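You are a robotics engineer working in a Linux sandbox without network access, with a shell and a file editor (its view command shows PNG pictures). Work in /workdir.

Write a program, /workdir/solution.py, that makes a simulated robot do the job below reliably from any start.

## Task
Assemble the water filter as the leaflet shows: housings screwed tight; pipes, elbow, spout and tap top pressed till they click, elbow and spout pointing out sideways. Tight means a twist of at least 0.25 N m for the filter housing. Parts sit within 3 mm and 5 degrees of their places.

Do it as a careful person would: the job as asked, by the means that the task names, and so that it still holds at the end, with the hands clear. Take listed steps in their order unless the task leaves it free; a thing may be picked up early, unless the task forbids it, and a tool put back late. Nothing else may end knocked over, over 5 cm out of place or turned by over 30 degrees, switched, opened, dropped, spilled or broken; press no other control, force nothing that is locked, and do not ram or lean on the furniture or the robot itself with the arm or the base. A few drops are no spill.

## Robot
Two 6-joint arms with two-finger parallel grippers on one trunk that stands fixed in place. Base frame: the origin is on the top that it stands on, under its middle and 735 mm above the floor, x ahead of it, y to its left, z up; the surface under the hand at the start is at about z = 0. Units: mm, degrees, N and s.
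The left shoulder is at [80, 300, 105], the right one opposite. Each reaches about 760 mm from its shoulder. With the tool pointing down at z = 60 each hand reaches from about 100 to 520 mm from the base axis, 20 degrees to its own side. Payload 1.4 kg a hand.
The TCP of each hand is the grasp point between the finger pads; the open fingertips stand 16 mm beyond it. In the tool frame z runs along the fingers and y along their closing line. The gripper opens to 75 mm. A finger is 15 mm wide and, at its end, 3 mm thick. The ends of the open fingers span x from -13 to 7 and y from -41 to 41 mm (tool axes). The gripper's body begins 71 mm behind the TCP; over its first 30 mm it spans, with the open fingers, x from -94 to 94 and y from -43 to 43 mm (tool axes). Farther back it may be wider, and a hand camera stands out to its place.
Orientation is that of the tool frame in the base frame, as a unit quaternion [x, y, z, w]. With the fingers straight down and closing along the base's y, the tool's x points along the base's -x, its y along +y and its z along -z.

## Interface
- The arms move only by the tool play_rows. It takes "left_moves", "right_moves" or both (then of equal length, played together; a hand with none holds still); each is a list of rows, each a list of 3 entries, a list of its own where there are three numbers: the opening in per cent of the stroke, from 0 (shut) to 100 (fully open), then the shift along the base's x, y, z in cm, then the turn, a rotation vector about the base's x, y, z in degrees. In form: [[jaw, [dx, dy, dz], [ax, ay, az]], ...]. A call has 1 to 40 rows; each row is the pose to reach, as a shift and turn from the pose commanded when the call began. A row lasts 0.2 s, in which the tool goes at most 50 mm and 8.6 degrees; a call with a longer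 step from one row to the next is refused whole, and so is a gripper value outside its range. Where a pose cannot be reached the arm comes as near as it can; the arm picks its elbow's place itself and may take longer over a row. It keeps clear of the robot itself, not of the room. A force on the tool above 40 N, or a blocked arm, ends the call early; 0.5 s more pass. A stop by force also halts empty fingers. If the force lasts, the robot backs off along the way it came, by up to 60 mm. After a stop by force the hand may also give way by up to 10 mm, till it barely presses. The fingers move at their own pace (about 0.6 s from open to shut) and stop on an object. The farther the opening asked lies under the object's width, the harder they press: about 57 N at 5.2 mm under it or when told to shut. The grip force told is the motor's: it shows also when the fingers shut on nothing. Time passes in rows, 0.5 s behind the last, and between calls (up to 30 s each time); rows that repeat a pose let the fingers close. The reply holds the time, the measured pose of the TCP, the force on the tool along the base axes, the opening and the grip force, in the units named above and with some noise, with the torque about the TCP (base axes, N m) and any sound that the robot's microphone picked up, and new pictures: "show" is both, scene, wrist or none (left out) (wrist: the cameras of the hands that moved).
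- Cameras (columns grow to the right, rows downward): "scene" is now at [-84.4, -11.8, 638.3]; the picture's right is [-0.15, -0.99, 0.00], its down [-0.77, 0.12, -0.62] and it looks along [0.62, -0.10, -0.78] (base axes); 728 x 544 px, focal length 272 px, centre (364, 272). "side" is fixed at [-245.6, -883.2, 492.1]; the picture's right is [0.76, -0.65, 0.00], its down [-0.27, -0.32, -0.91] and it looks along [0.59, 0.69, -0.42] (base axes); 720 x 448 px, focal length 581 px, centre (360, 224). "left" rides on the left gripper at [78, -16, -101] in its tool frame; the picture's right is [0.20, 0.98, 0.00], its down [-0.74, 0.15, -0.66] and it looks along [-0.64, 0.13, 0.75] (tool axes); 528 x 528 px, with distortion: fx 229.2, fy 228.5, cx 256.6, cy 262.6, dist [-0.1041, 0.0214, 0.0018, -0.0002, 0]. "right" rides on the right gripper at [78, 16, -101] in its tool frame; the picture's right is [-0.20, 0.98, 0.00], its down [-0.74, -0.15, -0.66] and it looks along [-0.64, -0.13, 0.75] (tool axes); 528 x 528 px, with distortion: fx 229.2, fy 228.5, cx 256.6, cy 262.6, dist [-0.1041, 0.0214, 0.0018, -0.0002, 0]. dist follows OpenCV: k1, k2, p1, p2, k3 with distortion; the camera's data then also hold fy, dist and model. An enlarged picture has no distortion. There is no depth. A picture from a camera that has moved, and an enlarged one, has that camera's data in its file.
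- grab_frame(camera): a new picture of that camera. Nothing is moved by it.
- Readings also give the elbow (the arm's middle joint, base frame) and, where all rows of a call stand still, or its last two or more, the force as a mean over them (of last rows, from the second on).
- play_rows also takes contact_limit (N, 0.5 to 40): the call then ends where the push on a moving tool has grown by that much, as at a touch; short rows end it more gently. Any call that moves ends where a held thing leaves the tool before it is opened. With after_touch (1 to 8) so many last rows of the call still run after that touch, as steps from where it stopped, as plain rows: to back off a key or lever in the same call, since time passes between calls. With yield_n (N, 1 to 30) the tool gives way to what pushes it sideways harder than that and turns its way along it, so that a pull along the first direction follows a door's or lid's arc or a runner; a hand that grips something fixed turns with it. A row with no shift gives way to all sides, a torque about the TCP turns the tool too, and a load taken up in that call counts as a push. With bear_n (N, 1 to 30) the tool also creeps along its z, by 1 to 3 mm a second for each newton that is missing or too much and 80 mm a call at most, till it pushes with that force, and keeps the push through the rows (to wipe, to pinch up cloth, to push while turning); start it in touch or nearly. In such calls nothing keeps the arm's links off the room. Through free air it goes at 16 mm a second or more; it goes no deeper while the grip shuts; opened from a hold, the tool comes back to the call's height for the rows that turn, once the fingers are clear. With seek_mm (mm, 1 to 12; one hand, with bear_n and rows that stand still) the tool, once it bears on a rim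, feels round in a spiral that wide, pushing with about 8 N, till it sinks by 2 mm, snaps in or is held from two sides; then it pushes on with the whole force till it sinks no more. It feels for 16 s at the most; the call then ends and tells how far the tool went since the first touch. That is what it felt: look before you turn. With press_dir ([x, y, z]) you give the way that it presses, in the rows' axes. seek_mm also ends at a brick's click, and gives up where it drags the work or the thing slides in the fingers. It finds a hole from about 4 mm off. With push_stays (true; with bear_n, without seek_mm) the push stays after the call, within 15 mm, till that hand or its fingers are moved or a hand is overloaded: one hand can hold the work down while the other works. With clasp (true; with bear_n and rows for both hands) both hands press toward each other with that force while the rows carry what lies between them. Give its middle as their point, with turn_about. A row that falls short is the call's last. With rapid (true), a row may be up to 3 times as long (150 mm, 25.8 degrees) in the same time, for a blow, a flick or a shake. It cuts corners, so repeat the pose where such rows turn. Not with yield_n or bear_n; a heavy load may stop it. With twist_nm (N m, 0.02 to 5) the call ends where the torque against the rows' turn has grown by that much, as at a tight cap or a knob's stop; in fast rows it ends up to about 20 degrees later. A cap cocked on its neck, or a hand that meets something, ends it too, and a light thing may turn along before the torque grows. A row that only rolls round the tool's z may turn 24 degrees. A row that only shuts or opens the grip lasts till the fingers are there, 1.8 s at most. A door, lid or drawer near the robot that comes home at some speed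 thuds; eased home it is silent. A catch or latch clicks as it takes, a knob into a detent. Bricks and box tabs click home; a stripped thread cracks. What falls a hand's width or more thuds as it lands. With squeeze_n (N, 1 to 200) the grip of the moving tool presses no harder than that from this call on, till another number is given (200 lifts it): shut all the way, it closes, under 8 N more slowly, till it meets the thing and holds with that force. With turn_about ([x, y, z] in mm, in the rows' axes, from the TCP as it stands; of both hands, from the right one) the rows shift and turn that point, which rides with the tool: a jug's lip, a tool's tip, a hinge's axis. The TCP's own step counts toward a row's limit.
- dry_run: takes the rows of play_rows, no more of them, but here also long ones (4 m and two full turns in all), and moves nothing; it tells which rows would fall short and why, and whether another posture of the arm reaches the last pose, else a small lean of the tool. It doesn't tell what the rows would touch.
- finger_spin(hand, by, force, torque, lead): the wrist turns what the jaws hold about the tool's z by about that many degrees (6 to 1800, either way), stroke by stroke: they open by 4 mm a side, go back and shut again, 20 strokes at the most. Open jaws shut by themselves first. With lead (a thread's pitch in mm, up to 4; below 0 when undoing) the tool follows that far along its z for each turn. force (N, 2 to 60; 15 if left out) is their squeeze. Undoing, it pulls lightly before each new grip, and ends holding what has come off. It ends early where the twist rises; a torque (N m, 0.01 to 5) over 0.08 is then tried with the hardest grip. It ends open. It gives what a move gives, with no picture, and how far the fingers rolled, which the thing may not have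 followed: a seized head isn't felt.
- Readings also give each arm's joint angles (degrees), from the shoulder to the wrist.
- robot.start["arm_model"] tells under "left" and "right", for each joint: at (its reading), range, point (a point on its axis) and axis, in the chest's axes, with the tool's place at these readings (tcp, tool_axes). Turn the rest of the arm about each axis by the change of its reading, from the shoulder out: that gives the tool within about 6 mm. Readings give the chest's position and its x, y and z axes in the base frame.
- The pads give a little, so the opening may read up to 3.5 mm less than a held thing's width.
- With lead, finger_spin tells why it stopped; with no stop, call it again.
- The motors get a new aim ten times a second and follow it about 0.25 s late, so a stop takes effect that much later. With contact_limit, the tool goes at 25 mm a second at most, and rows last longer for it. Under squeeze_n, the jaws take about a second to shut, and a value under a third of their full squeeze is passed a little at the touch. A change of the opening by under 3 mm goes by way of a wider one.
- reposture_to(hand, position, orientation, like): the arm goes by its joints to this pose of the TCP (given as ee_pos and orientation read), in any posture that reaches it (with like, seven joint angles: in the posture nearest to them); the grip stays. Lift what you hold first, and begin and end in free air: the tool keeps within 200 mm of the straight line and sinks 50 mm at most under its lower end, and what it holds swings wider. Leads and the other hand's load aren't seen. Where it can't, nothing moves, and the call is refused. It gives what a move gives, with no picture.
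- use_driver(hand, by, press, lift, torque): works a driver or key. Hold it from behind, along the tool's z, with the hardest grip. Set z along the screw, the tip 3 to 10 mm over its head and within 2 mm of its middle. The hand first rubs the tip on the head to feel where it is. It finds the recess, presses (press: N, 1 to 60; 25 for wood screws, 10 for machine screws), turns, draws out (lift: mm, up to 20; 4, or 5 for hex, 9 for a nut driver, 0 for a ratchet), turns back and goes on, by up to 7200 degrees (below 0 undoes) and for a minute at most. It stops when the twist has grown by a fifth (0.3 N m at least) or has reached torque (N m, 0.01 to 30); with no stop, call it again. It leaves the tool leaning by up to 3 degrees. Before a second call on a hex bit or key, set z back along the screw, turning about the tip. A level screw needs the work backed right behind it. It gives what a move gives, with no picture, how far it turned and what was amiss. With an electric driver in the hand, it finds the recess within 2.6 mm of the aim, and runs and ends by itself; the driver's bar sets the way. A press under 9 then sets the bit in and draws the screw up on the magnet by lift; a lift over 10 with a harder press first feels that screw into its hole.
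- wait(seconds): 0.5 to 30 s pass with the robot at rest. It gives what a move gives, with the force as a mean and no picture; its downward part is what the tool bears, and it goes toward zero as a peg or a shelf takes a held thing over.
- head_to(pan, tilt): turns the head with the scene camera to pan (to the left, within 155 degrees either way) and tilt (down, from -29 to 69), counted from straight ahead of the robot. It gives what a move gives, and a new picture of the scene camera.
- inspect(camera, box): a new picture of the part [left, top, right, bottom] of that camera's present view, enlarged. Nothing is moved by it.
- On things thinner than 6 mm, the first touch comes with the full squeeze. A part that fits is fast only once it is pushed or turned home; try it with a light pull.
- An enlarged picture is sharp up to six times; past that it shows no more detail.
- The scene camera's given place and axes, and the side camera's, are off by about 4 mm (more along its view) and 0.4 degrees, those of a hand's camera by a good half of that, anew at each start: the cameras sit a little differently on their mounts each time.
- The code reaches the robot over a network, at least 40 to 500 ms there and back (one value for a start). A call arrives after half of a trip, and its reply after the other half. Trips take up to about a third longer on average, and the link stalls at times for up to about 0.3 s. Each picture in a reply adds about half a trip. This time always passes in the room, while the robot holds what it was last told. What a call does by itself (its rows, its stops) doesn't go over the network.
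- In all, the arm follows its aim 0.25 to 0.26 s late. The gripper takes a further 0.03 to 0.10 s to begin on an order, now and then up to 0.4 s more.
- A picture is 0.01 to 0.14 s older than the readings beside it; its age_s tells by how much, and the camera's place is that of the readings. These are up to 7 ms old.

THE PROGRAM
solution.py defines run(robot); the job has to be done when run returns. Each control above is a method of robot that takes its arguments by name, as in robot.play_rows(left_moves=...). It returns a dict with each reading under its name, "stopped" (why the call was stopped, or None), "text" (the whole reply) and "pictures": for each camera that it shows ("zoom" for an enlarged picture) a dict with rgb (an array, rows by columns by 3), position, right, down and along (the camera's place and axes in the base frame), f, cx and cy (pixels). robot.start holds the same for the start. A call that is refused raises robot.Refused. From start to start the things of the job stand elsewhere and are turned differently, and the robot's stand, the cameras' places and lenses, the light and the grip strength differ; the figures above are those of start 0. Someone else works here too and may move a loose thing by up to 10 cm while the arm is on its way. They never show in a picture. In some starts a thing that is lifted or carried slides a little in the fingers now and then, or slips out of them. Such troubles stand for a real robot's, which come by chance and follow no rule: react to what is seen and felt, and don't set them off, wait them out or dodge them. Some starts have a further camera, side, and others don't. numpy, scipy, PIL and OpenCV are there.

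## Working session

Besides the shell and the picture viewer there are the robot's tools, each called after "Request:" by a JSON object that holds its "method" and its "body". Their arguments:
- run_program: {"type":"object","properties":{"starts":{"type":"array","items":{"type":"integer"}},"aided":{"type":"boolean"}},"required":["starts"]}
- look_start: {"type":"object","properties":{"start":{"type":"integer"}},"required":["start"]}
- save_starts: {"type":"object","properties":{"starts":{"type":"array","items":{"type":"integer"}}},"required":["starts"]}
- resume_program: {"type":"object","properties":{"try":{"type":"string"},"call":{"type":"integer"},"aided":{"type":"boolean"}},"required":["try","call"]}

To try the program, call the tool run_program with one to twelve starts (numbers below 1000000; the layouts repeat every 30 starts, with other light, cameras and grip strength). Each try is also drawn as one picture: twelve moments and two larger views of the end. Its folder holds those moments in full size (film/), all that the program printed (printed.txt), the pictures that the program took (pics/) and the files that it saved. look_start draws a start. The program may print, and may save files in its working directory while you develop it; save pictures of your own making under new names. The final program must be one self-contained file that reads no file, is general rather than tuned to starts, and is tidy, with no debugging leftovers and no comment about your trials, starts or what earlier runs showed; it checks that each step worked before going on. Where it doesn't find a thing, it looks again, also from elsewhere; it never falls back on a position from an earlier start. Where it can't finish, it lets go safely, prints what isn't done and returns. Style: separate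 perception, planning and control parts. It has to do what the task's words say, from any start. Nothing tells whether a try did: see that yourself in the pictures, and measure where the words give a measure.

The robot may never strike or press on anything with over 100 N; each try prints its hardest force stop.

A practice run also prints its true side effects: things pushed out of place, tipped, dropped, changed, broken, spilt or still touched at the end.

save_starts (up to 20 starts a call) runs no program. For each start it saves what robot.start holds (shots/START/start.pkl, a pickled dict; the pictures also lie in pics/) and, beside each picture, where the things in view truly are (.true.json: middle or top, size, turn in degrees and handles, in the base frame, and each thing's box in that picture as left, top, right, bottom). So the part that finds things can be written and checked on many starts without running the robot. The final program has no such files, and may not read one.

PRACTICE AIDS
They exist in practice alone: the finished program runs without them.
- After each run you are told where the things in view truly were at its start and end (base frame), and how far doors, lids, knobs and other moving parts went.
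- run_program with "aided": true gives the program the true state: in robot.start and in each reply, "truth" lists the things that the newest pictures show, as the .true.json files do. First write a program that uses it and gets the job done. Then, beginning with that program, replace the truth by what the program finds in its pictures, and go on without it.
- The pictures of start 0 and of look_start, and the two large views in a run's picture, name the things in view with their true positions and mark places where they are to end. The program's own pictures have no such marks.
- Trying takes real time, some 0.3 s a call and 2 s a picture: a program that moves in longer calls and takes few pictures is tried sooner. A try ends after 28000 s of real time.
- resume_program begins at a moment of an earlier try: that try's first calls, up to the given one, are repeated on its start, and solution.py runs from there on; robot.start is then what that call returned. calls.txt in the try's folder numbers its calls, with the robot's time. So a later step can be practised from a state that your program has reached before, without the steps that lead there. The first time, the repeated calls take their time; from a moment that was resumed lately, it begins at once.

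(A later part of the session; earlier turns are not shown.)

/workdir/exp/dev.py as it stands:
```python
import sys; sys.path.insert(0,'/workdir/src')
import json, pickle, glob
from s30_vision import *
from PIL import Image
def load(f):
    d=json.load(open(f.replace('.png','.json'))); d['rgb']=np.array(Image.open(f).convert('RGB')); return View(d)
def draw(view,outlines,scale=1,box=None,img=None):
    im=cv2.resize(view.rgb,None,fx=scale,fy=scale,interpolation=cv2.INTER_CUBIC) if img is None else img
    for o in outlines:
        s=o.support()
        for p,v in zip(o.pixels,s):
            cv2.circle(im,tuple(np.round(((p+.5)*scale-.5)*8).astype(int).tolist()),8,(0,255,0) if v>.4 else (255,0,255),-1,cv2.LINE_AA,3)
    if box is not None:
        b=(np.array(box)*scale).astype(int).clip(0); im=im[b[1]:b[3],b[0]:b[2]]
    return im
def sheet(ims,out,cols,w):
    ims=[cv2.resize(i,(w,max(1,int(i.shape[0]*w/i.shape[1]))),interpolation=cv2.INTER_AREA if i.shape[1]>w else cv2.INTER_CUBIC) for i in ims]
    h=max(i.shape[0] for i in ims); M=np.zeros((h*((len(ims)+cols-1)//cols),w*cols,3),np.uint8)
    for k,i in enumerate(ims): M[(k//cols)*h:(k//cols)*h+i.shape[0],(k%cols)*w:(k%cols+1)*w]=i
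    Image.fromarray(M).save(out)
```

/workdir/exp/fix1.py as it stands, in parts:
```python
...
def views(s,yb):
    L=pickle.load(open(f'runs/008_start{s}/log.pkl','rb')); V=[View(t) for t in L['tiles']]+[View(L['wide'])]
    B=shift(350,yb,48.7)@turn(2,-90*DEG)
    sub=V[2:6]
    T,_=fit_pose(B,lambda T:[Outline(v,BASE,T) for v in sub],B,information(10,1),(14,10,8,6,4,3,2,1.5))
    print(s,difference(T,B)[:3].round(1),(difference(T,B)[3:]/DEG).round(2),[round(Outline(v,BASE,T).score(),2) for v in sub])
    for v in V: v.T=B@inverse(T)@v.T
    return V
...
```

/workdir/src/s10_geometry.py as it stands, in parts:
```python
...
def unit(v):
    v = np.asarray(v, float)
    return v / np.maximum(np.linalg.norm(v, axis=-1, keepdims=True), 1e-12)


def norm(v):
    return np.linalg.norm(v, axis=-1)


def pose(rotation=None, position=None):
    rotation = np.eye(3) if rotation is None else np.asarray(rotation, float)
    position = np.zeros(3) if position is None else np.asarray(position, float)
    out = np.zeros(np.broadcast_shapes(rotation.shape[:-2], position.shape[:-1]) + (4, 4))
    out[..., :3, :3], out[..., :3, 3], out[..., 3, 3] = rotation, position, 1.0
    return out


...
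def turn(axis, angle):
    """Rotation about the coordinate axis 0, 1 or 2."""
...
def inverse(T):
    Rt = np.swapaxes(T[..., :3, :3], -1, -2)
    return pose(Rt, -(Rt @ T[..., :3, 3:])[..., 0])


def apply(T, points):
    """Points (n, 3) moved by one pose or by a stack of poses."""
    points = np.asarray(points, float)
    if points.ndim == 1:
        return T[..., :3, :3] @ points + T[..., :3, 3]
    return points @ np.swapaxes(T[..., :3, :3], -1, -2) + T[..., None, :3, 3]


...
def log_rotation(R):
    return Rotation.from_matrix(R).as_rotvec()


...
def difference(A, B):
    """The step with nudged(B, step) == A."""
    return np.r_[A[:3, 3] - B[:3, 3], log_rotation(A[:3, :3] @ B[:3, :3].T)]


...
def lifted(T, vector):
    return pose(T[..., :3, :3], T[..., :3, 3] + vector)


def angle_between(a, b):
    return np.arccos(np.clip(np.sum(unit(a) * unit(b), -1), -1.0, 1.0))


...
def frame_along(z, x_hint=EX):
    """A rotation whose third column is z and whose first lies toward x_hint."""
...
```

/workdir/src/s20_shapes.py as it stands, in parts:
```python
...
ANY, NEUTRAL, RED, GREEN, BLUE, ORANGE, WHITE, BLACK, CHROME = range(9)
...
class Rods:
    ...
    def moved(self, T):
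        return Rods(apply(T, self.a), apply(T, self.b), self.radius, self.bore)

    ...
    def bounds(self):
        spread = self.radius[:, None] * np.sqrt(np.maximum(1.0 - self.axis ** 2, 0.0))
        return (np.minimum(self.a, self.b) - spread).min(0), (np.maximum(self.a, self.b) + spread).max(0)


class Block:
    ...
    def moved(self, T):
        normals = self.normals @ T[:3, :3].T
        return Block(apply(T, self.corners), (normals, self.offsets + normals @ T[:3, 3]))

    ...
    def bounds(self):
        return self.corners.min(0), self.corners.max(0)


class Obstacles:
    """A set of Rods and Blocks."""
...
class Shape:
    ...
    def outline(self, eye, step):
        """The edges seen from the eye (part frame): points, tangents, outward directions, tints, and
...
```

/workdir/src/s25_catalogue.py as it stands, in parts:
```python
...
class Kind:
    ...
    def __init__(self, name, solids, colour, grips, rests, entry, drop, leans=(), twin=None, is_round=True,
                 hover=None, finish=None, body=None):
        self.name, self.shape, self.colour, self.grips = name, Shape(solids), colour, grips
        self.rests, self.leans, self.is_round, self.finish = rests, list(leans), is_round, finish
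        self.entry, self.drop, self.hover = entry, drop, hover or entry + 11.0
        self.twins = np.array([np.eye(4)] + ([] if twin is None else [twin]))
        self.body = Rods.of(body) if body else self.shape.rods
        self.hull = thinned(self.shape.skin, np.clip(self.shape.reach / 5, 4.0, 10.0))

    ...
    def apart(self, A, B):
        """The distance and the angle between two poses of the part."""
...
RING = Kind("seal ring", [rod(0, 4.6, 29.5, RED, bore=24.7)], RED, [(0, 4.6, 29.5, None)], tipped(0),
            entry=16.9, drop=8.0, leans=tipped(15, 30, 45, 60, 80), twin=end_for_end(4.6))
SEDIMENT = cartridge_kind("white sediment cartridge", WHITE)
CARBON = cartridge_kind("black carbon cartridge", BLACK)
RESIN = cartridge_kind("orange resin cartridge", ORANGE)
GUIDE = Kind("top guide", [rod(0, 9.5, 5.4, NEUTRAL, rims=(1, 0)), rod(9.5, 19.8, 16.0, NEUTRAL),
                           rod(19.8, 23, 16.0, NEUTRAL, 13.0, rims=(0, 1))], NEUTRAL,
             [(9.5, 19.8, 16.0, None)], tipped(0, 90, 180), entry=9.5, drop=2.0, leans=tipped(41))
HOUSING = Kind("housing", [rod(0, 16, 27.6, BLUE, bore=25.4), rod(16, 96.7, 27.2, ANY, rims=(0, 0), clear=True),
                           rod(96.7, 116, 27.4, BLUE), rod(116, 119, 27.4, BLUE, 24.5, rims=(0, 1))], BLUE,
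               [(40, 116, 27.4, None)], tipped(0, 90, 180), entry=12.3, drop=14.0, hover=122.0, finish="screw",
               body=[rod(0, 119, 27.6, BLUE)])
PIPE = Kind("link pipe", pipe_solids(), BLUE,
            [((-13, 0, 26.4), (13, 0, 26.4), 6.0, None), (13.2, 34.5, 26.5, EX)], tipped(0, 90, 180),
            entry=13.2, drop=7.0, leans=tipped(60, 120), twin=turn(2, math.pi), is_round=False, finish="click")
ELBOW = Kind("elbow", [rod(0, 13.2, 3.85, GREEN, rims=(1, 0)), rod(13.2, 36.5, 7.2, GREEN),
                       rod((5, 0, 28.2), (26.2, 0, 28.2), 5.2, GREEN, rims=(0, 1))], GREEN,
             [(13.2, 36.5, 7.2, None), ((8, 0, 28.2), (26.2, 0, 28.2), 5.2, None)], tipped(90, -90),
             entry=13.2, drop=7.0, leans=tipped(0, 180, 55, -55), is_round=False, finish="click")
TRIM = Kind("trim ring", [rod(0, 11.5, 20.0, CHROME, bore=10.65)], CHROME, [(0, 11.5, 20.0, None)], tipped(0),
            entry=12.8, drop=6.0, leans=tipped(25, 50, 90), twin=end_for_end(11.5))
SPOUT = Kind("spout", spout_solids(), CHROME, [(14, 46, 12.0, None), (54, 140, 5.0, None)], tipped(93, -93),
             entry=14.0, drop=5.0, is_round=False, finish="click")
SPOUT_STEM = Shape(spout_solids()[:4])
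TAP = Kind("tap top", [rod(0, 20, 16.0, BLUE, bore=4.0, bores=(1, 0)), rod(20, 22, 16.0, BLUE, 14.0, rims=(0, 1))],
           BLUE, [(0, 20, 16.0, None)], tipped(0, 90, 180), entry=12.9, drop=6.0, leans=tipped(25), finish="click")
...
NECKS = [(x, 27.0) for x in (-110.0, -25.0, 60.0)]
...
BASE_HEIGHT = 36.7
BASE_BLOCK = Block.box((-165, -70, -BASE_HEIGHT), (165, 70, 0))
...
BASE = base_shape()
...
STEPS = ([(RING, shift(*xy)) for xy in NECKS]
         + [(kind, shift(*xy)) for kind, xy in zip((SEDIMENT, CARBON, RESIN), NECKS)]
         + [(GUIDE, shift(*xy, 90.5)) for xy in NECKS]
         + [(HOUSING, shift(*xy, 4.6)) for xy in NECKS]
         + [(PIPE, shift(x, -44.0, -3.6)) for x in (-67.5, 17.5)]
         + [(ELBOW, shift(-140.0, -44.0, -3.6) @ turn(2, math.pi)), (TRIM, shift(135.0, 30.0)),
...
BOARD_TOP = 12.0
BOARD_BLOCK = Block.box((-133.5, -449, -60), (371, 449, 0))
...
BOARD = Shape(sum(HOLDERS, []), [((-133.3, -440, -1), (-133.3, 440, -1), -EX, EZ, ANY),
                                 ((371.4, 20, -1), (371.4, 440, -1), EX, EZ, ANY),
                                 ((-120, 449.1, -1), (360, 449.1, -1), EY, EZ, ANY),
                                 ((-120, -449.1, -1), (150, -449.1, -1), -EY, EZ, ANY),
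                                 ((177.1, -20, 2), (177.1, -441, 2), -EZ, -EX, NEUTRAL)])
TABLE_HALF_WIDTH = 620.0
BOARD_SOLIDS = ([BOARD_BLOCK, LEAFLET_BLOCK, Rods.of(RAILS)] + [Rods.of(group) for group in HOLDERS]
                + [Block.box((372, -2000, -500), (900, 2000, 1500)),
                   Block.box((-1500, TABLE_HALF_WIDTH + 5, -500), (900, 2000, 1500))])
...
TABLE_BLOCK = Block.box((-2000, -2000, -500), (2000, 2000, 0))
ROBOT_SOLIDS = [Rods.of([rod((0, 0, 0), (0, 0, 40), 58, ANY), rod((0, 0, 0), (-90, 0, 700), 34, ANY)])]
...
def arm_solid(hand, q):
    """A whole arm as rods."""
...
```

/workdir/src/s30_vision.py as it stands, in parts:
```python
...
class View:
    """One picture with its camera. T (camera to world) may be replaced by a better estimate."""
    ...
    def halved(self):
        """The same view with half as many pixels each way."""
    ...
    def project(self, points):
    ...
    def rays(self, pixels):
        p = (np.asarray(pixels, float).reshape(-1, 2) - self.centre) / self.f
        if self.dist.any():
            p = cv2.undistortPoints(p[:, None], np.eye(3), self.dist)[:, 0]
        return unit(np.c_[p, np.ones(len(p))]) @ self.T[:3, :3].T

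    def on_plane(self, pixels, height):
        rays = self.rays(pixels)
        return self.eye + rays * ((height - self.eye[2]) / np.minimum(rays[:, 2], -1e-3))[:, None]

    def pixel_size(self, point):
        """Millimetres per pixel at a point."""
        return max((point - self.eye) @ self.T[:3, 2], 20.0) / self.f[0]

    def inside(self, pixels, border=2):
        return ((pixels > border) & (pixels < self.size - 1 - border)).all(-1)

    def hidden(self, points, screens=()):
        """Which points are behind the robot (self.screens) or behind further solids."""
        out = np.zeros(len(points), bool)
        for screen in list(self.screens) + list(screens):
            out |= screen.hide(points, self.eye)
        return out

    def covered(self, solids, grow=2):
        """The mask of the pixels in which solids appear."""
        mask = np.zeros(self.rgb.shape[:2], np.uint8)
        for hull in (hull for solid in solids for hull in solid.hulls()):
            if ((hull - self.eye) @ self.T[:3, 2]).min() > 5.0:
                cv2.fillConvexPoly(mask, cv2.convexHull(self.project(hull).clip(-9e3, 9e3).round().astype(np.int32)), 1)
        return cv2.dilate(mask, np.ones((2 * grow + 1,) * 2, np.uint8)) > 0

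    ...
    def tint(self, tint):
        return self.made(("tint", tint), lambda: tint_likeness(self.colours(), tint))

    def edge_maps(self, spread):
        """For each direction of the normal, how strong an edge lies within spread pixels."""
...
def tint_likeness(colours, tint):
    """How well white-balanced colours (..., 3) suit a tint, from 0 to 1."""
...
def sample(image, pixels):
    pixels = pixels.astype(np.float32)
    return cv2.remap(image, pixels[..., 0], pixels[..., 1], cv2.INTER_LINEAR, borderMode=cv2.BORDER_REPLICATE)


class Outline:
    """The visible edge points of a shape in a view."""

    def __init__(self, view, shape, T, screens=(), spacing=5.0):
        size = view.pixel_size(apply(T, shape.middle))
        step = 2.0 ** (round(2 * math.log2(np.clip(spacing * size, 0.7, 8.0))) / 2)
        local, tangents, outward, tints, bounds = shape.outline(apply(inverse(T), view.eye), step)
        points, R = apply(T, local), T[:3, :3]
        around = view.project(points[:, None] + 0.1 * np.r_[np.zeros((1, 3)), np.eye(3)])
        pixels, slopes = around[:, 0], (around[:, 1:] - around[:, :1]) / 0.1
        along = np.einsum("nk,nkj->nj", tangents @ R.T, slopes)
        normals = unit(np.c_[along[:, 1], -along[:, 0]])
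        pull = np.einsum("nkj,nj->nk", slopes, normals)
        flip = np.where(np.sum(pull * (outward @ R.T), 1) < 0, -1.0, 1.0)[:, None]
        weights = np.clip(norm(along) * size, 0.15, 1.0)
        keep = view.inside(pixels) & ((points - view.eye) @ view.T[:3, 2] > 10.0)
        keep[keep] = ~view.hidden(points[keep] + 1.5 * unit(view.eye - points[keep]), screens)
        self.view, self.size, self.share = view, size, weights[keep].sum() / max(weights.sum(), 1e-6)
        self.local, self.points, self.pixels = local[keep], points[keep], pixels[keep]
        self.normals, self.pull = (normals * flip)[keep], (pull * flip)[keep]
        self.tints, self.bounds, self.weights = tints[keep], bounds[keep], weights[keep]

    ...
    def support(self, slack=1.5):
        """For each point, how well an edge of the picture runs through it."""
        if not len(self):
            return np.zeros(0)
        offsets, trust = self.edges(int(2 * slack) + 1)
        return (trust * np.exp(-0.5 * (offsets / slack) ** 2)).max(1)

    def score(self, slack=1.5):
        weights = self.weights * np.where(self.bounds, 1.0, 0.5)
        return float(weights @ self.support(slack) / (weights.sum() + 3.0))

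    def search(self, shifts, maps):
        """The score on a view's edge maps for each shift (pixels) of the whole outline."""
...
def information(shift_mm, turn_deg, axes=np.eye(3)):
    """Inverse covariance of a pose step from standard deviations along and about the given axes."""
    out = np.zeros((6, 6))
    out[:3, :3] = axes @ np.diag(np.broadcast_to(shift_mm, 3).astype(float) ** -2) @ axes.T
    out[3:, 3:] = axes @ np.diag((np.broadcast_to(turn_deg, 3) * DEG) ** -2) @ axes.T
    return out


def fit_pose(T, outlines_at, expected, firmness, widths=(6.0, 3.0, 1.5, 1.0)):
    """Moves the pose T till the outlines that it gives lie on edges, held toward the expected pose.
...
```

View /workdir/v/a.png

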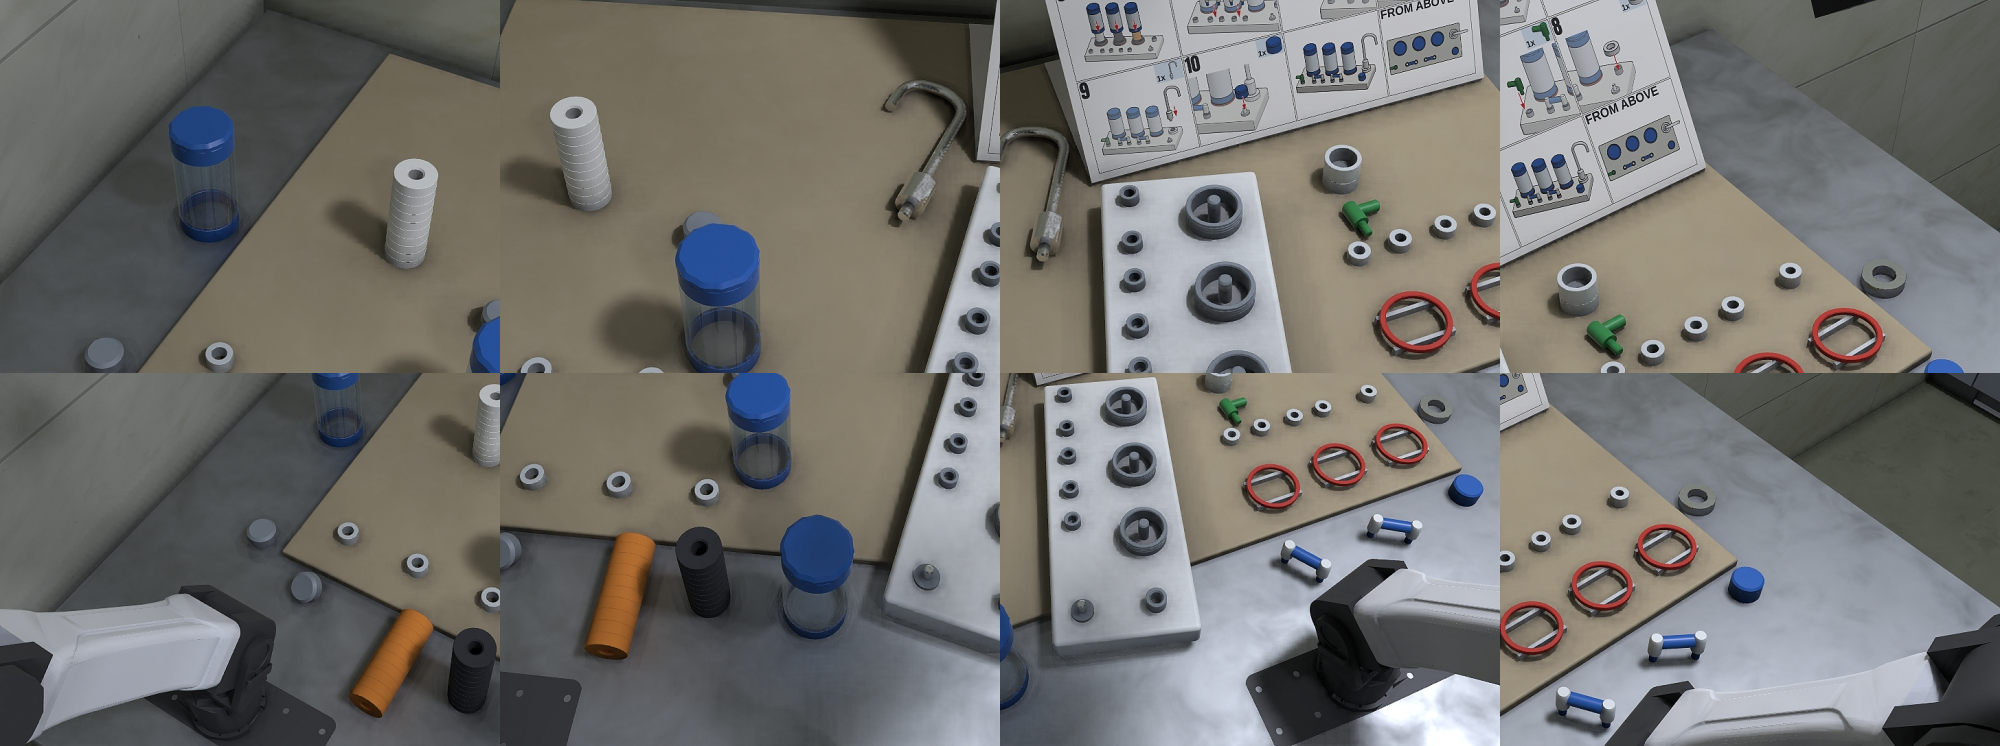

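```bash
cd /workdir && python3 - <<'EOF'
import re
s=open('src/s30_vision.py').read()
s=s.replace('''    """The visible edge points of a shape in a view."""

    def __init__(self, view, shape, T, screens=(), spacing=5.0):''','''    """The visible edge points of a shape in a view; with screens None, also those hidden or out of the picture."""

    def __init__(self, view, shape, T, screens=(), spacing=5.0):''')
s=s.replace('''        keep = view.inside(pixels) & ((points - view.eye) @ view.T[:3, 2] > 10.0)
        keep[keep] = ~view.hidden(points[keep] + 1.5 * unit(view.eye - points[keep]), screens)
        self.view, self.size, self.share = view, size, weights[keep].sum() / max(weights.sum(), 1e-6)
''','''        keep = (points - view.eye) @ view.T[:3, 2] > 10.0
        if screens is not None:
            keep &= view.inside(pixels)
            keep[keep] = ~view.hidden(points[keep] + 1.5 * unit(view.eye - points[keep]), screens)
        self.view, self.size, self.step = view, size, step
        self.share = weights[keep].sum() / max(weights.sum(), 1e-6)
''')
s=s.replace('''    def score(self, slack=1.5):
        weights = self.weights * np.where(self.bounds, 1.0, 0.5)
        return float(weights @ self.support(slack) / (weights.sum() + 3.0))
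''','''    def tally(self, slack=1.5):
        """The length (mm) of the outline that lies on edges, and its whole visible length."""
        weights = self.weights * np.where(self.bounds, 1.0, 0.6) * self.step
        return np.array([weights @ self.support(slack), weights.sum()])
''')
open('src/s30_vision.py','w').write(s)
EOF
cat > src/s40_finding.py <<'EOF'
from s30_vision import *  #DEV

# ======================================================================================
# PERCEPTION, HIGH LEVEL: the model of the table, and finding things in pictures.
# ======================================================================================


class Part:
    """One part: loose, held or fitted. T is its pose in the robot's frame."""

    def __init__(self, kind, T):
        self.kind, self.T, self.place, self.held = kind, T, None, False

    @property
    def middle(self):
        return apply(self.T, self.kind.shape.middle)

    def solid(self):
        return self.kind.body.moved(self.T)

    def screen(self):
        return self.kind.shape.opaque.moved(self.T)


class World:
    """What is known of the things on the table."""

    def __init__(self, board):
        self.board, self.base, self.parts = board, None, []
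        self.fixed = [TABLE_BLOCK] + ROBOT_SOLIDS + [solid.moved(board) for solid in BOARD_SOLIDS]
        self.fittings = ROBOT_SOLIDS + [solid.moved(board) for solid in BOARD_SOLIDS[1:-2]]

    def set_base(self, T):
        self.base = T
        for part in self.parts:
            if part.place is not None:
                part.T = T @ part.place

    def standing(self, without=()):
        return [part for part in self.parts if not part.held and part not in without]

    def loose(self, kind=None):
        return [part for part in self.standing() if part.place is None and kind in (None, part.kind)]

    def base_solids(self):
        return [] if self.base is None else [BASE_BLOCK.moved(self.base), BASE.rods.moved(self.base)]

    def obstacles(self, without=()):
        return Obstacles(self.fixed + self.base_solids() + [part.solid() for part in self.standing(without)])

    def screens(self, without=(), base=True):
        """The solids that can hide something."""
        solids = [part.screen() for part in self.standing(without)]
        return solids + self.fittings[-4:] + (self.base_solids() if base else [])

    def floor(self, points):
        """The height of the table or of the board under points."""
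        low, high = BOARD_BLOCK.bounds()
        local = points[..., :2] - self.board[:2, 3]
        return BOARD_TOP * ((local > low[:2]) & (local < high[:2])).all(-1)

    def on_table(self, points):
        local = points[..., :2] - self.board[:2, 3]
        return (points[..., 0] > 20.0) & (local[..., 0] < 370.0) & (np.abs(local[..., 1]) < TABLE_HALF_WIDTH)


def from_above(view, height, low, high, step):
    """The colours of a level plane as a map (rows along x), and where on it each cell lies."""
    x, y = np.meshgrid(np.arange(low[0], high[0], step), np.arange(low[1], high[1], step), indexing="ij")
    cells = np.stack([x, y, np.full_like(x, height)], -1)
    return sample(view.colours(), view.project(cells)), cells


def rough_board(view):
    """The board is the tan rectangle on the grey table."""
    colours, cells = from_above(view, BOARD_TOP, (60, -1000), (700, 1000), 4.0)
    tan = np.log((colours[..., 0] + 5) / (colours[..., 2] + 5))
    tan = np.where(np.abs(tan) > 0.55, 0.0, tan).astype(np.float32)
    low, high = BOARD_BLOCK.bounds()
    rim, depth, width = 10, 70, round((high[1] - low[1]) / 4)
    pattern = np.full((rim + depth, width + 2 * rim), -1.0, np.float32)
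    pattern[rim:, rim:-rim] = 0.0
    pattern[rim:, rim:-rim] = -pattern.sum() / (depth * width)
    match = cv2.filter2D(tan, -1, pattern, anchor=(0, 0))[:-rim - depth, :-width - 2 * rim]
    row, column = np.unravel_index(match.argmax(), match.shape)
    return pose(position=cells[row + rim, column + rim] - (low[0] + 2, low[1] + 2, 0))


def white_balance(view, board):
    """The leaflet's paper tells the colour of the light."""
    across, up = np.meshgrid(np.linspace(-430, -30, 40), np.linspace(0.05, 0.6, 12))
    paper = np.stack([177 + 153 * up, across, 264 * up], -1).reshape(1, -1, 3)
    colours = sample(view.colours(), view.project(apply(board, paper[0]))[None])[0]
    white = np.median(colours[colours.sum(1) >= np.median(colours.sum(1))], 0)
    return np.clip(white / white[1], 0.85, 1.15)


def measure_board(views, rough):
    """Fits the board, which is level and square to the robot. Returns its pose and the correction of the camera."""
    seen, _ = fit_pose(rough, lambda T: [Outline(v, BOARD, T) for v in views], rough, information(12.0, 0.6),
                       widths=(14.0, 9.0, 6.0, 3.0, 1.5, 1.0))
    eye = pose(position=views[0].eye)
    board = eye @ pose(seen[:3, :3].T) @ inverse(eye) @ seen
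    board[2, 3] = BOARD_TOP
    return board, board @ inverse(seen)


def quality(outlines, slack=1.5):
    """The share of outlines that lies on edges, and the evidence (mm of edge) that this gives."""
    found, length = sum(outline.tally(slack) for outline in outlines) + np.array([0.0, 8.0])
    return found / length, found - 0.35 * length


def base_guesses(view, world):
    """Likely poses of the base, a white slab with dark necks, in a view of the whole table."""
    step, size = 4.0, 101
    top = world.board[:3, 3] + (0, 0, BASE_HEIGHT)
    colours, cells = from_above(view, top[2], top[:2] - (400, 700), top[:2] + (370, 700), step)
    white = np.log(colours.min(-1) + 10) + np.log(0.6 + 0.4 * tint_likeness(colours, NEUTRAL))
    flat = cells.reshape(-1, 3)
    unseen = view.covered(world.fittings[:6]).astype(np.float32)
    unseen = (sample(unseen, view.project(cells)) > 0) | ~world.on_table(flat).reshape(white.shape)
    white = np.where(unseen, np.median(white[~unseen]), white).astype(np.float32)
    grid = np.stack(np.meshgrid(*[(np.arange(size) - size // 2) * step] * 2, indexing="ij"), -1)
    guesses = []
    for yaw in np.arange(0, 360, 5) * DEG:
        local = grid @ turn(2, yaw)[:2, :2]
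        border = (np.abs(local) - (165, 70)).max(-1)
        necks = np.min([norm(local - xy) for xy in NECKS], 0) < 22
        light, dark = (border < -3) & ~necks, (border > 8) & (border < 28)
        pattern = light / light.sum() - 0.6 * dark / dark.sum() - 0.4 * necks / necks.sum()
        match = cv2.filter2D(white, -1, pattern.astype(np.float32), borderType=cv2.BORDER_REPLICATE)
        guesses.append((match.max(), pose(position=flat[match.argmax()]) @ turn(2, yaw)))
    guesses.sort(key=lambda guess: -guess[0])
    chosen = []
    for _, T in guesses:
        if all(norm(difference(T, C) * (1, 1, 1, 150, 150, 150)) > 35 for C in chosen):
            chosen.append(T)
    return chosen[:4] + [chosen[0] @ turn(2, math.pi)]


def fit_base(views, world, T, firmness, widths):
    screens = world.screens(base=False)
    outlines_at = lambda T: [Outline(view, BASE, T, screens) for view in views]
    T, gained = fit_pose(T, outlines_at, T, firmness, widths)
    return T, gained, quality(outlines_at(T))


def find_base(wide, views, world):
    """The pose of the base, or None."""
    firmness, halves = information((15.0, 15.0, 2.0), (1.2, 1.2, 5.0)), [view.halved() for view in views]
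    fits = [fit_base(halves, world, T, firmness, (8.0, 5.0, 3.0, 1.5)) for T in base_guesses(wide, world)]
    T, _, (share, _) = fit_base(views, world, max(fits, key=lambda fit: fit[2][1])[0], firmness, (3.0, 1.5, 1.0))
    return T if share > 0.4 else None
EOF
cat > exp/surv.py <<'EOF'
import sys; sys.path.insert(0,'/workdir/exp'); sys.path.insert(0,'/workdir/src')
from dev import *
from s40_finding import *
np.set_printoptions(suppress=True,linewidth=200,precision=1)
PARK=np.array([0,-35,65,50,0,0])*DEG
def truth(s):
    out={}
    for f in glob.glob(f'/workdir/shots/{s}/pics/*.true.json'):
        for t in json.load(open(f))['things']: out[(t['name'],tuple(t['centre']))]=t
    return list(out.values())
def prepare(s):
    L=pickle.load(open(f'/workdir/runs/008_start{s}/log.pkl','rb'))
    wide=View(L['wide']); rough=rough_board(wide); white=white_balance(wide,rough)
    wide=View(L['wide'],white); views=[View(t,white) for t in L['tiles']]
    for v in views+[wide]: v.screens=[arm_solid(h,PARK) for h in HANDS]
    board,corr=measure_board(views,rough)
    for v in views+[wide]: v.T=corr@v.told
    return wide,views,World(board),rough,corr
if __name__=='__main__':
  for s in range(10):
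    t0=time.time(); wide,views,W,rough,corr=prepare(s); t1=time.time()
    B=find_base(wide,views,W); tr=[t for t in truth(s) if t['name']=='filter base'][0]
    print(s,rough[:2,3],W.board[:2,3],wide.white.round(2).tolist(),(log_rotation(corr[:3,:3])/DEG),np.round(quality([Outline(v,BOARD,W.board) for v in views]),2).tolist(),'base',None if B is None else (apply(B,[0,0,-6.2])-tr['centre'],round(math.atan2(B[1,0],B[0,0])/DEG-tr['yaw'],1),round(angle_between(B[:3,2],EZ)/DEG,1),tr['tilt'],round(quality([Outline(v,BASE,B) for v in views])[0],2)),round(t1-t0,1),round(time.time()-t1,1))
EOF
python3 exp/surv.py
```

```text
0 [ 343.5 -101. ] [349.6 -98.2] [1.0, 1.0, 1.0199999809265137] [ 0.  -0.2  0.5] [0.85, 2157.01] base (array([-0.1,  0.3, -0.9]), -0.2, np.float64(0.9), 1, np.float64(0.86)) 0.3 0.7
1 [351.5 103. ] [355.2  98.8] [1.0399999618530273, 1.0, 0.9399999976158142] [-0.1 -0.4 -0. ] [0.74, 1779.81] base (array([ 5. , -3.2, -0.3]), 0.1, np.float64(0.3), 0, np.float64(0.79)) 0.3 0.7
2 [347.5  99. ] [351.7 100.1] [0.9599999785423279, 1.0, 1.0199999809265137] [-0.  -0.1 -0.1] [0.8, 2052.87] base (array([ 2.5, -1.7, -1.2]), -0.1, np.float64(0.1), 0, np.float64(0.83)) 0.2 0.7
3 [ 351.5 -205. ] [ 355.6 -203.5] [1.0, 1.0, 1.0] [-0.1 -0.5  0.2] [0.69, 1398.34] base (array([ 9.8, -5.9, -6.2]), 0.3, np.float64(1.5), 1, np.float64(0.65)) 0.2 0.7
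4 [343.5 -93. ] [345.2 -96.5] [1.0099999904632568, 1.0, 1.0] [ 0.1  0.1 -0.3] [0.73, 1648.65] base (array([-3.8,  1.2, -1. ]), 0.6, np.float64(1.0), 0, np.float64(0.69)) 0.2 0.7
5 [347.5 191. ] [347.8 196.3] [0.9599999785423279, 1.0, 1.0] [-0.1  0.3  0.3] [0.62, 1202.73] base (array([-1.7, -4.9, -1.7]), -0.4, np.float64(1.3), 0, np.float64(0.63)) 0.2 0.7
6 [307.5 -49. ] [302.6 -45. ] [0.9800000190734863, 1.0, 1.0099999904632568] [ 0.1 -0.1  0.3] [0.59, 1015.36] base (array([ 7.7,  0. , -9.6]), 0.4, np.float64(1.2), 1, np.float64(0.69)) 0.2 0.8
7 [347.5  99. ] [350.5  98.9] [1.0700000524520874, 1.0, 0.9300000071525574] [-0.  -0.1 -0.1] [0.83, 2198.29] base (array([ 0.6, -3. , -0. ]), 0.0, np.float64(0.9), 1, np.float64(0.84)) 0.2 0.8
8 [343.5  -9. ] [339.5   0.1] [1.059999942779541, 1.0, 0.9700000286102295] [0.1 0.4 0.2] [0.66, 1391.05] base (array([-7.4, -0.7, -4.3]), -0.8, np.float64(1.3), 0, np.float64(0.62)) 0.2 0.7
9 [351.5   3. ] [351.9   3.3] [1.0099999904632568, 1.0, 1.0399999618530273] [ 0.  -0.2 -0. ] [0.87, 2374.12] base (array([ 3.6,  1.5, -1.5]), 0.3, np.float64(1.2), 1, np.float64(0.85)) 0.2 0.7
```

```bash
cd /workdir && cat >> src/s40_finding.py <<'EOF'


@functools.lru_cache(maxsize=None)
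def attitudes(kind):
    """The distinct ways in which a loose part may be turned, closely enough for a search."""
    count = max(12, 4 * round(kind.shape.reach * 2 * math.pi / 36))
    chosen = []
    for rest in (kind.rests[:1] if kind is SPOUT else kind.rests + kind.leans):
        for T in turn(2, np.arange(count) * 2 * math.pi / count) @ rest:
            if all(kind.apart(T, C)[1] > 1.2 * math.pi / count for C in chosen[-count:]):
                chosen.append(T)
    return chosen


def search_shape(kind):
    return SPOUT_STEM if kind is SPOUT else kind.shape


def proposals(view, kind, world, known, region, count):
    """Poses of a part whose outlines fit the view's edges best; known and region are masks."""
    shape, spread, cell = search_shape(kind), 2, 90
    maps, seeds = view.edge_maps(spread), region
    if kind.colour in (RED, GREEN, BLUE, ORANGE):
        likeness = np.where(known, 0.0, view.tint(kind.colour)).astype(np.float32)
        near = cv2.dilate(likeness, np.ones((7 if kind is PIPE else 5,) * 2, np.uint8), iterations=1 + (kind is PIPE))
        maps = (maps * (0.2 + 0.8 * near)).astype(np.uint8)
        clues = likeness > 0.5
    else:
        clues = (maps.max(0) > 110) & ~known
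    if not clues.any():
        return []
    maps = np.where(known, np.uint8(70), maps)
    width = max(3, round(1.2 * min(shape.reach, 32.0) / view.pixel_size(view.on_plane(view.centre, 0.0)[0])))
    seeds = seeds & (cv2.blur(clues.astype(np.float32), (2 * width + 1,) * 2) > 0.03)
    pixels = np.argwhere(seeds[::2, ::2])[:, ::-1] * 2
    cells = (pixels // cell) @ (1, 100)
    scores, choices = np.zeros(len(pixels)), np.zeros(len(pixels), int)
    turned = [T @ pose(position=-shape.middle) for T in attitudes(kind)]
    heights = [-apply(T, shape.skin)[:, 2].min() for T in turned]

    def placed(k, pixel):
        on_board = view.on_plane(pixel, heights[k] + BOARD_TOP)[0]
        return lifted(turned[k], view.on_plane(pixel, heights[k] + world.floor(on_board))[0])

    for name in np.unique(cells):
        members = np.nonzero(cells == name)[0]
        centre = pixels[members].mean(0).round()
        for k in range(len(turned)):
            outline = Outline(view, shape, placed(k, centre), None, max(3.0, shape.reach / 12))
            found = outline.search(pixels[members] - centre, maps)
            better = members[found > scores[members]]
            scores[members], choices[better] = np.maximum(scores[members], found), k
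    best = []
    while len(best) < count and len(scores) and scores.max() > 0.33:
        k = scores.argmax()
        best.append((scores[k], placed(choices[k], pixels[k])))
        scores[norm(pixels - pixels[k]) < 0.4 * width + 2] = 0.0
    return best


def come_to_rest(kind, T, eye, ground):
    """The part moved along the line of sight to the lowest place where it is clear of the ground."""
    skin = apply(T, kind.shape.skin)
    ray = eye - skin.mean(0)
    ray = ray / max(ray[2], 0.2 * norm(ray))
    lowest = -skin[:, 2].min() / ray[2]
    rises = lowest + np.arange(0.0, 62.0, 2.0)
    gaps = ground.gaps(apply(T, kind.hull) + rises[:, None, None] * ray, far=6.0).min(1)
    k = np.argmax(gaps > min(-1.5, gaps.max() - 0.1))
    gap = ground.gaps(skin + rises[k] * ray, far=3.0).min()
    return lifted(T, ray * (rises[k] - np.clip(gap, -2.0, 2.0)))


def best_views(views, point, reach, count):
    """The views that have a point farthest inside them."""
    room = [min(view.project(point).min(), (view.size - view.project(point)).min()) * view.pixel_size(point)
            for view in views]
    return [views[k] for k in np.argsort(room)[::-1][:count] if room[k] > -0.5 * reach]


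def fit_resting(views, kind, T, ground, screens, widths, shape=None, loose=12.0):
    """Fits a part that rests on the ground; returns its pose and its quality."""
    shape = shape or kind.shape
    centred = pose(position=shape.middle)
    outlines_at = lambda M: [Outline(view, shape, M @ inverse(centred), screens) for view in views]
    for stage in widths:
        T = come_to_rest(kind, T, views[0].eye, ground)
        firmness = information((8.0, 8.0, 1.5), loose, frame_along(views[0].eye - apply(T, shape.middle)))
        T = fit_pose(T @ centred, outlines_at, T @ centred, firmness, stage)[0] @ inverse(centred)
    outlines = outlines_at(T @ centred)
    share, evidence = quality(outlines)
    seen = max(outline.share for outline in outlines)
    return T, share * min(1.0, seen / 0.3), evidence


def turn_spout(view, T, ground, screens):
    """With its stem found, tries the spout's hook all the way round."""
    maps, tried = view.edge_maps(3), []
    shifts = np.array(list(itertools.product(range(-4, 5, 2), repeat=2)))
    for roll in np.arange(0, 360, 12) * DEG:
        rolled = T @ turn(2, roll)
        if rolled[2, 0] > -0.45:
            tried.append((Outline(view, SPOUT.shape, rolled, screens).search(shifts, maps).max(), roll))
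    fits = [fit_resting([view], SPOUT, T @ turn(2, roll), ground, screens, [(4.0, 2.5), (1.5,)], loose=8.0)
            for _, roll in sorted(tried, reverse=True)[:4]]
    return max(fits, key=lambda fit: fit[2])[0]


class Finder:
    """Looks for parts in a set of views."""

    def __init__(self, views, world):
        self.views, self.world = views, world
        self.small = [view.halved() if view.pixel_size(view.on_plane(view.centre, 0.0)[0]) < 0.95 else view
                      for view in views]

    def candidates(self, kind, count, near=None, without=()):
        """Fitted poses with their quality, best first. near: (point, radius) narrows the search."""
        world, rough = self.world, []
        known = world.fittings + world.base_solids() + [part.screen() for part in world.standing(without)]
        for view in self.small:
            grid = np.stack(np.meshgrid(*(np.arange(0, n, 4) for n in view.size)), -1)
            points = view.on_plane(grid, 25.0)
            region = world.on_table(points) if near is None else norm(np.cross(view.rays(grid), near[0] - view.eye)) < near[1]
            region = np.kron(region.reshape(grid.shape[:2]), np.ones((4, 4), bool))[:view.size[1], :view.size[0]]
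            if region.any():
                rough += proposals(view, kind, world, view.covered(known + view.screens, 1), region, count)
        ground, screens, shape = world.obstacles(without), world.screens(without), search_shape(kind)
        fits, tried = [], []
        for _, T in sorted(rough, key=lambda guess: -guess[0]):
            if len(tried) < count and not any(np.less(kind.apart(T, C), (6.0, 12 * DEG)).all() for C in tried):
                tried.append(T)
                middle = apply(T, shape.middle)
                small, sharp = (best_views(views, middle, shape.reach, 1) for views in (self.small, self.views))
                if small:
                    T = fit_resting(small, kind, T, ground, screens, [(3.0, 2.0)], shape)[0]
                    if kind is SPOUT:
                        T = turn_spout(small[0], T, ground, screens)
                    fits.append(fit_resting(sharp, kind, T, ground, screens, [(3.0, 1.5), (1.0,)]))
        return sorted(fits, key=lambda fit: -fit[2])

    def add(self, kind, wanted, near=None):
        """Enters up to so many further parts of a kind into the world, and returns them."""
        added = []
        for T, share, _ in self.candidates(kind, 6 + 4 * wanted, near):
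            others = [part.solid() for part in self.world.standing()]
            core = apply(T, np.r_[kind.hull, (kind.hull + kind.shape.middle) / 2] if kind is not RING else kind.hull)
            crowded = bool(others) and (Obstacles(others).gaps(core) < -1.0).mean() > 0.15
            if len(added) < wanted and share > kind.sure and not crowded:
                added.append(Part(kind, T))
                added[-1].share = share  #DEV
                self.world.parts.append(added[-1])
        return added

    def add_missing(self):
        for kind, wanted in missing_parts(self.world).items():
            self.add(kind, wanted)


def missing_parts(world):
    """How many parts of each kind are not accounted for, the most telling kinds first."""
    counts = {kind: sum(k is kind for k, _ in STEPS) - sum(part.kind is kind for part in world.parts)
              for kind in (HOUSING, RESIN, RING, ELBOW, PIPE, TAP, SEDIMENT, CARBON, SPOUT, TRIM, GUIDE)}
    return {kind: count for kind, count in counts.items() if count > 0}
EOF
sed -i 's/        self.entry, self.drop, self.hover = entry, drop, hover or entry + 11.0/&\n        self.sure = 0.33 if colour == CHROME else 0.42/' src/s25_catalogue.py
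cat > exp/surv2.py <<'EOF'
from surv import *
NAMES={'seal ring':'red seal ring','top guide':'grey top guide','housing':'filter housing','link pipe':'blue link pipe','trim ring':'chrome trim ring'}
def picture(views,W,out):
    ims=[draw(v,[Outline(v,p.kind.shape,p.T,W.screens([p]),6) for p in W.parts]) for v in views]
    sheet([ims[i] for i in (1,3,5,7,0,2,4,6)],out,4,500)
if __name__=='__main__':
  for s in map(int,sys.argv[1:]):
    wide,views,W,rough,corr=prepare(s); W.set_base(find_base(wide,views,W)); F=Finder(views,W); tr=truth(s); line=[]; t00=time.time()
    for kind,n in missing_parts(W).items():
        t0=time.time(); got=F.add(kind,n); cand=[t for t in tr if t['name']==NAMES.get(kind.name,kind.name)]
        o=[]
        for p in got:
            if cand:
                t=min(cand,key=lambda t:norm(p.middle-t['centre'])); tl=angle_between(p.T[:3,2],EZ)/DEG
                dt=min(abs(tl-t['tilt']),abs(180-tl-t['tilt'])) if kind is not PIPE and len(kind.twins)>1 else abs(tl-t['tilt'])
                o.append(f"{p.share:.2f}/{norm(p.middle-t['centre']):.0f}"+(f"/t{dt:.0f}" if dt>8 else ''))
            else: o.append(f"{p.share:.2f}")
        line.append(f"{kind.name.split()[0][:5]}[{' '.join(o+['MISS']*(n-len(got)))}]")
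    print(s,' '.join(line),f'{time.time()-t00:.0f}s',flush=True)
    picture(views,W,f'v/s{s}.png'); pickle.dump((W.board,W.base,[(p.kind.name,p.T) for p in W.parts]),open(f'exp/world{s}.pkl','wb'))
EOF
export OMP_NUM_THREADS=1 OPENBLAS_NUM_THREADS=1; (python3 exp/surv2.py 0 1 2 3 4 > /tmp/o1 2>&1 &  python3 exp/surv2.py 5 6 7 8 9 > /tmp/o2 2>&1; wait); cat /tmp/o1 /tmp/o2
```

```text
0 housi[0.61/2 0.53/2 0.53/3] orang[0.82/1] seal[0.92/7 0.90/7 0.90/7] elbow[0.74] link[0.73/2 0.74/1] tap[0.81] white[0.87/1] black[0.90/1] spout[0.75] trim[0.70/1] top[0.77/2 0.70/1 0.73/1] 27s
1 housi[0.62/6 0.61/6 0.60/6] orang[0.87/7] seal[0.90/12 0.89/12 0.91/12] elbow[0.64] link[0.71/7 0.53/6] tap[0.65] white[0.80/7] black[0.93/7] spout[0.60] trim[0.78/8] top[0.60/8/t29 0.56/7/t17 0.56/6/t13] 27s
2 housi[0.63/3 0.62/3 0.53/6/t179] orang[0.84/4] seal[0.89/8 0.89/8 0.88/8] elbow[0.66] link[0.62/3 0.60/4] tap[0.74] white[0.88/3] black[0.89/4] spout[0.64] trim[0.75/2] top[0.74/4 0.59/3/t15 0.58/4/t27] 26s
3 housi[0.63/7 0.59/7 0.52/8] orang[0.84/8] seal[0.90/14 0.88/13 0.88/14] elbow[0.42] link[0.65/10 0.65/8] tap[0.71] white[0.79/8] black[0.93/9] spout[0.70] trim[0.57/8] top[0.64/9 0.62/9/t29 0.51/8/t27] 26s
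4 housi[0.59/6 0.57/7 0.56/7] orang[0.89/6] seal[0.90/5 0.90/5 0.91/6] elbow[0.70] link[0.71/3 0.67/4] tap[0.82] white[0.80/4] black[0.92/3] spout[0.68] trim[0.71/108/t52] top[0.84/6 0.72/4 0.54/518/t92] 27s
5 housi[0.63/5 0.58/6 0.59/95] orang[0.86/5] seal[0.88/7 0.87/7 0.87/8] elbow[0.71] link[0.72/6 0.62/7] tap[0.67] white[0.84/5] black[0.86/6] spout[0.62] trim[0.82/7] top[0.74/8 0.59/5/t28 0.55/7/t51] 27s
6 housi[0.73/6 0.68/6 0.59/3] orang[0.81/5] seal[0.89/10 0.90/9 0.89/10] elbow[0.78] link[0.62/5 0.50/14] tap[0.64] white[0.83/6] black[0.90/6] spout[0.59] trim[0.72/4] top[0.60/7/t35 0.59/6/t26 MISS] 30s
7 housi[0.60/4 0.57/4 0.56/4] orang[0.89/3] seal[0.88/7 0.87/8 0.89/8] elbow[0.83] link[0.67/4 0.62/4] tap[0.70] white[0.82/4] black[0.94/4] spout[0.61] trim[0.69/236/t52] top[0.82/3 0.57/3/t21 0.44/626/t43] 27s
8 housi[0.58/12 0.56/12 0.53/11] orang[0.87/10] seal[0.91/10 0.90/9 0.91/10] elbow[0.76] link[0.67/10 0.63/10] tap[0.76] white[0.83/9] black[0.92/9] spout[0.60] trim[0.77/12] top[0.80/7 0.66/7 0.54/4/t42] 26s
9 housi[0.62/2 0.62/2 0.57/1] orang[0.86/3] seal[0.92/8 0.90/8 0.89/8] elbow[0.73] link[0.69/3 0.65/3] tap[0.72] white[0.90/3] black[0.94/3] spout[0.83] trim[0.70/3] top[0.82/4 0.81/4 0.62/3/t22] 26s
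```

View /workdir/v/s4.png

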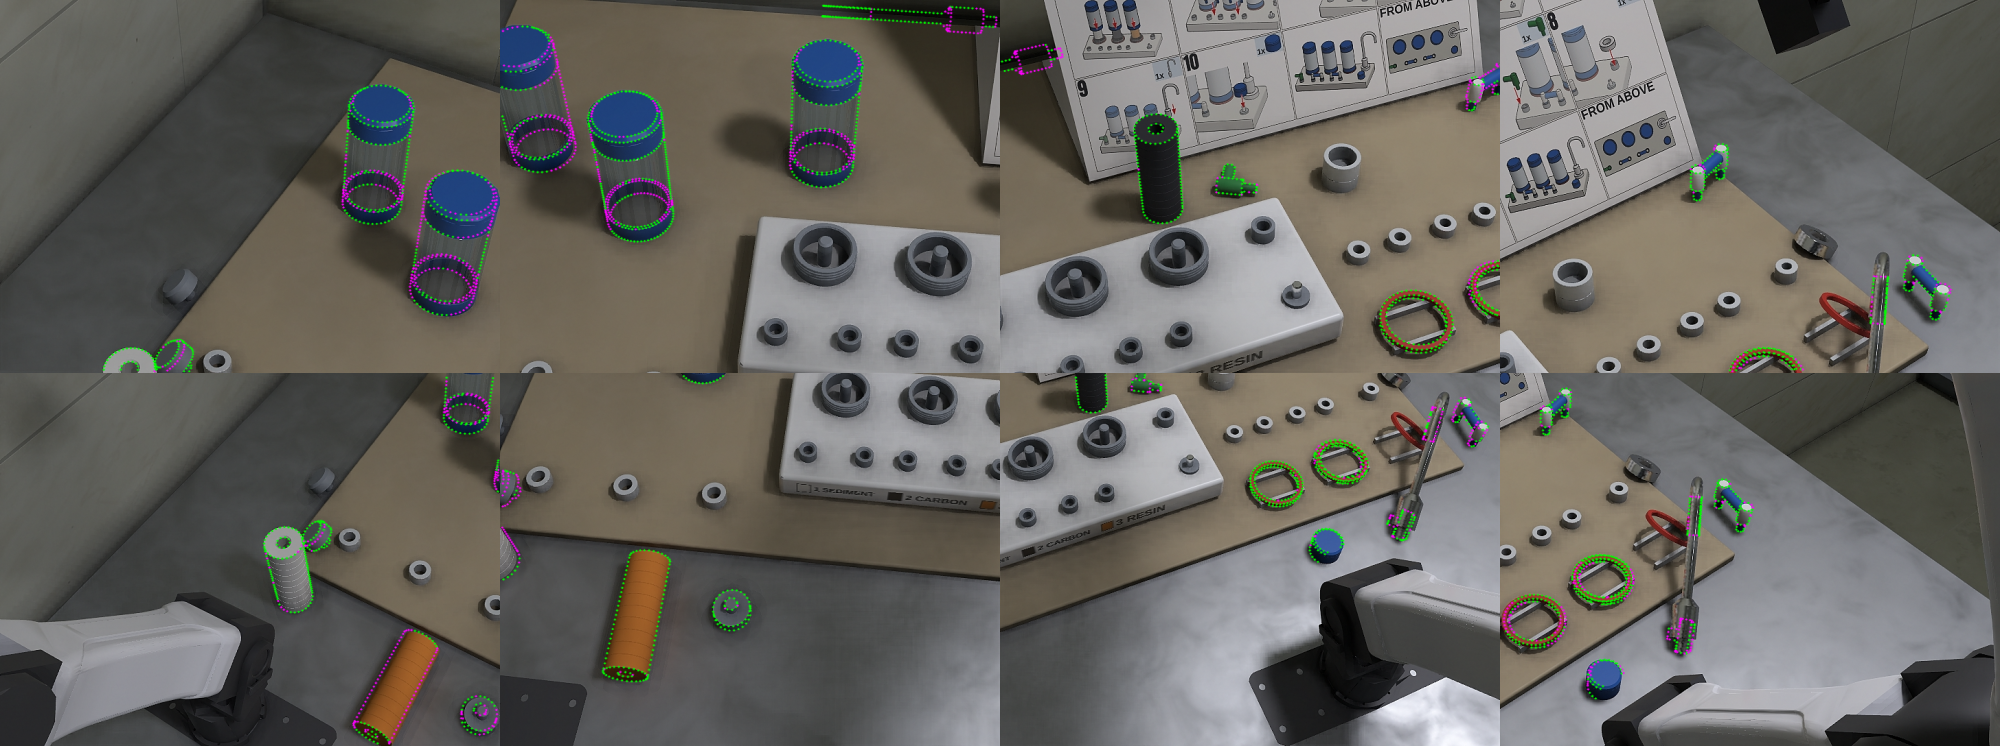

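```bash
cd /workdir && cat > /tmp/a.py <<'EOF'
import sys; sys.path.insert(0,'/workdir/exp')
from surv import *
K={k.name:k for k,_ in STEPS}
ims=[]
for s in (1,2,3,4,5,6,7,8):
    wide,views,W,rough,corr=prepare(s); _,B,parts=pickle.load(open(f'exp/world{s}.pkl','rb'))
    for t in truth(s):
        if t['name']=='grey top guide':
            c=np.array(t['centre'])+np.r_[W.board[:2,3]-np.round(W.board[:2,3]/50)*50,0]; v=best_views(views,c,20,1)[0]; u=v.project(c)
            ims.append(draw(v,[Outline(v,GUIDE.shape,T,(),6) for n,T in parts if n=='top guide'],3,(u[0]-42,u[1]-42,u[0]+42,u[1]+42)).copy()); cv2.putText(ims[-1],f"{s} t{t['tilt']} z{t['centre'][2]:.0f}",(3,18),0,.6,(255,255,0),2)
sheet(ims,'v/a.png',8,240)
EOF
python3 /tmp/a.py
```

```text
(no output)
```

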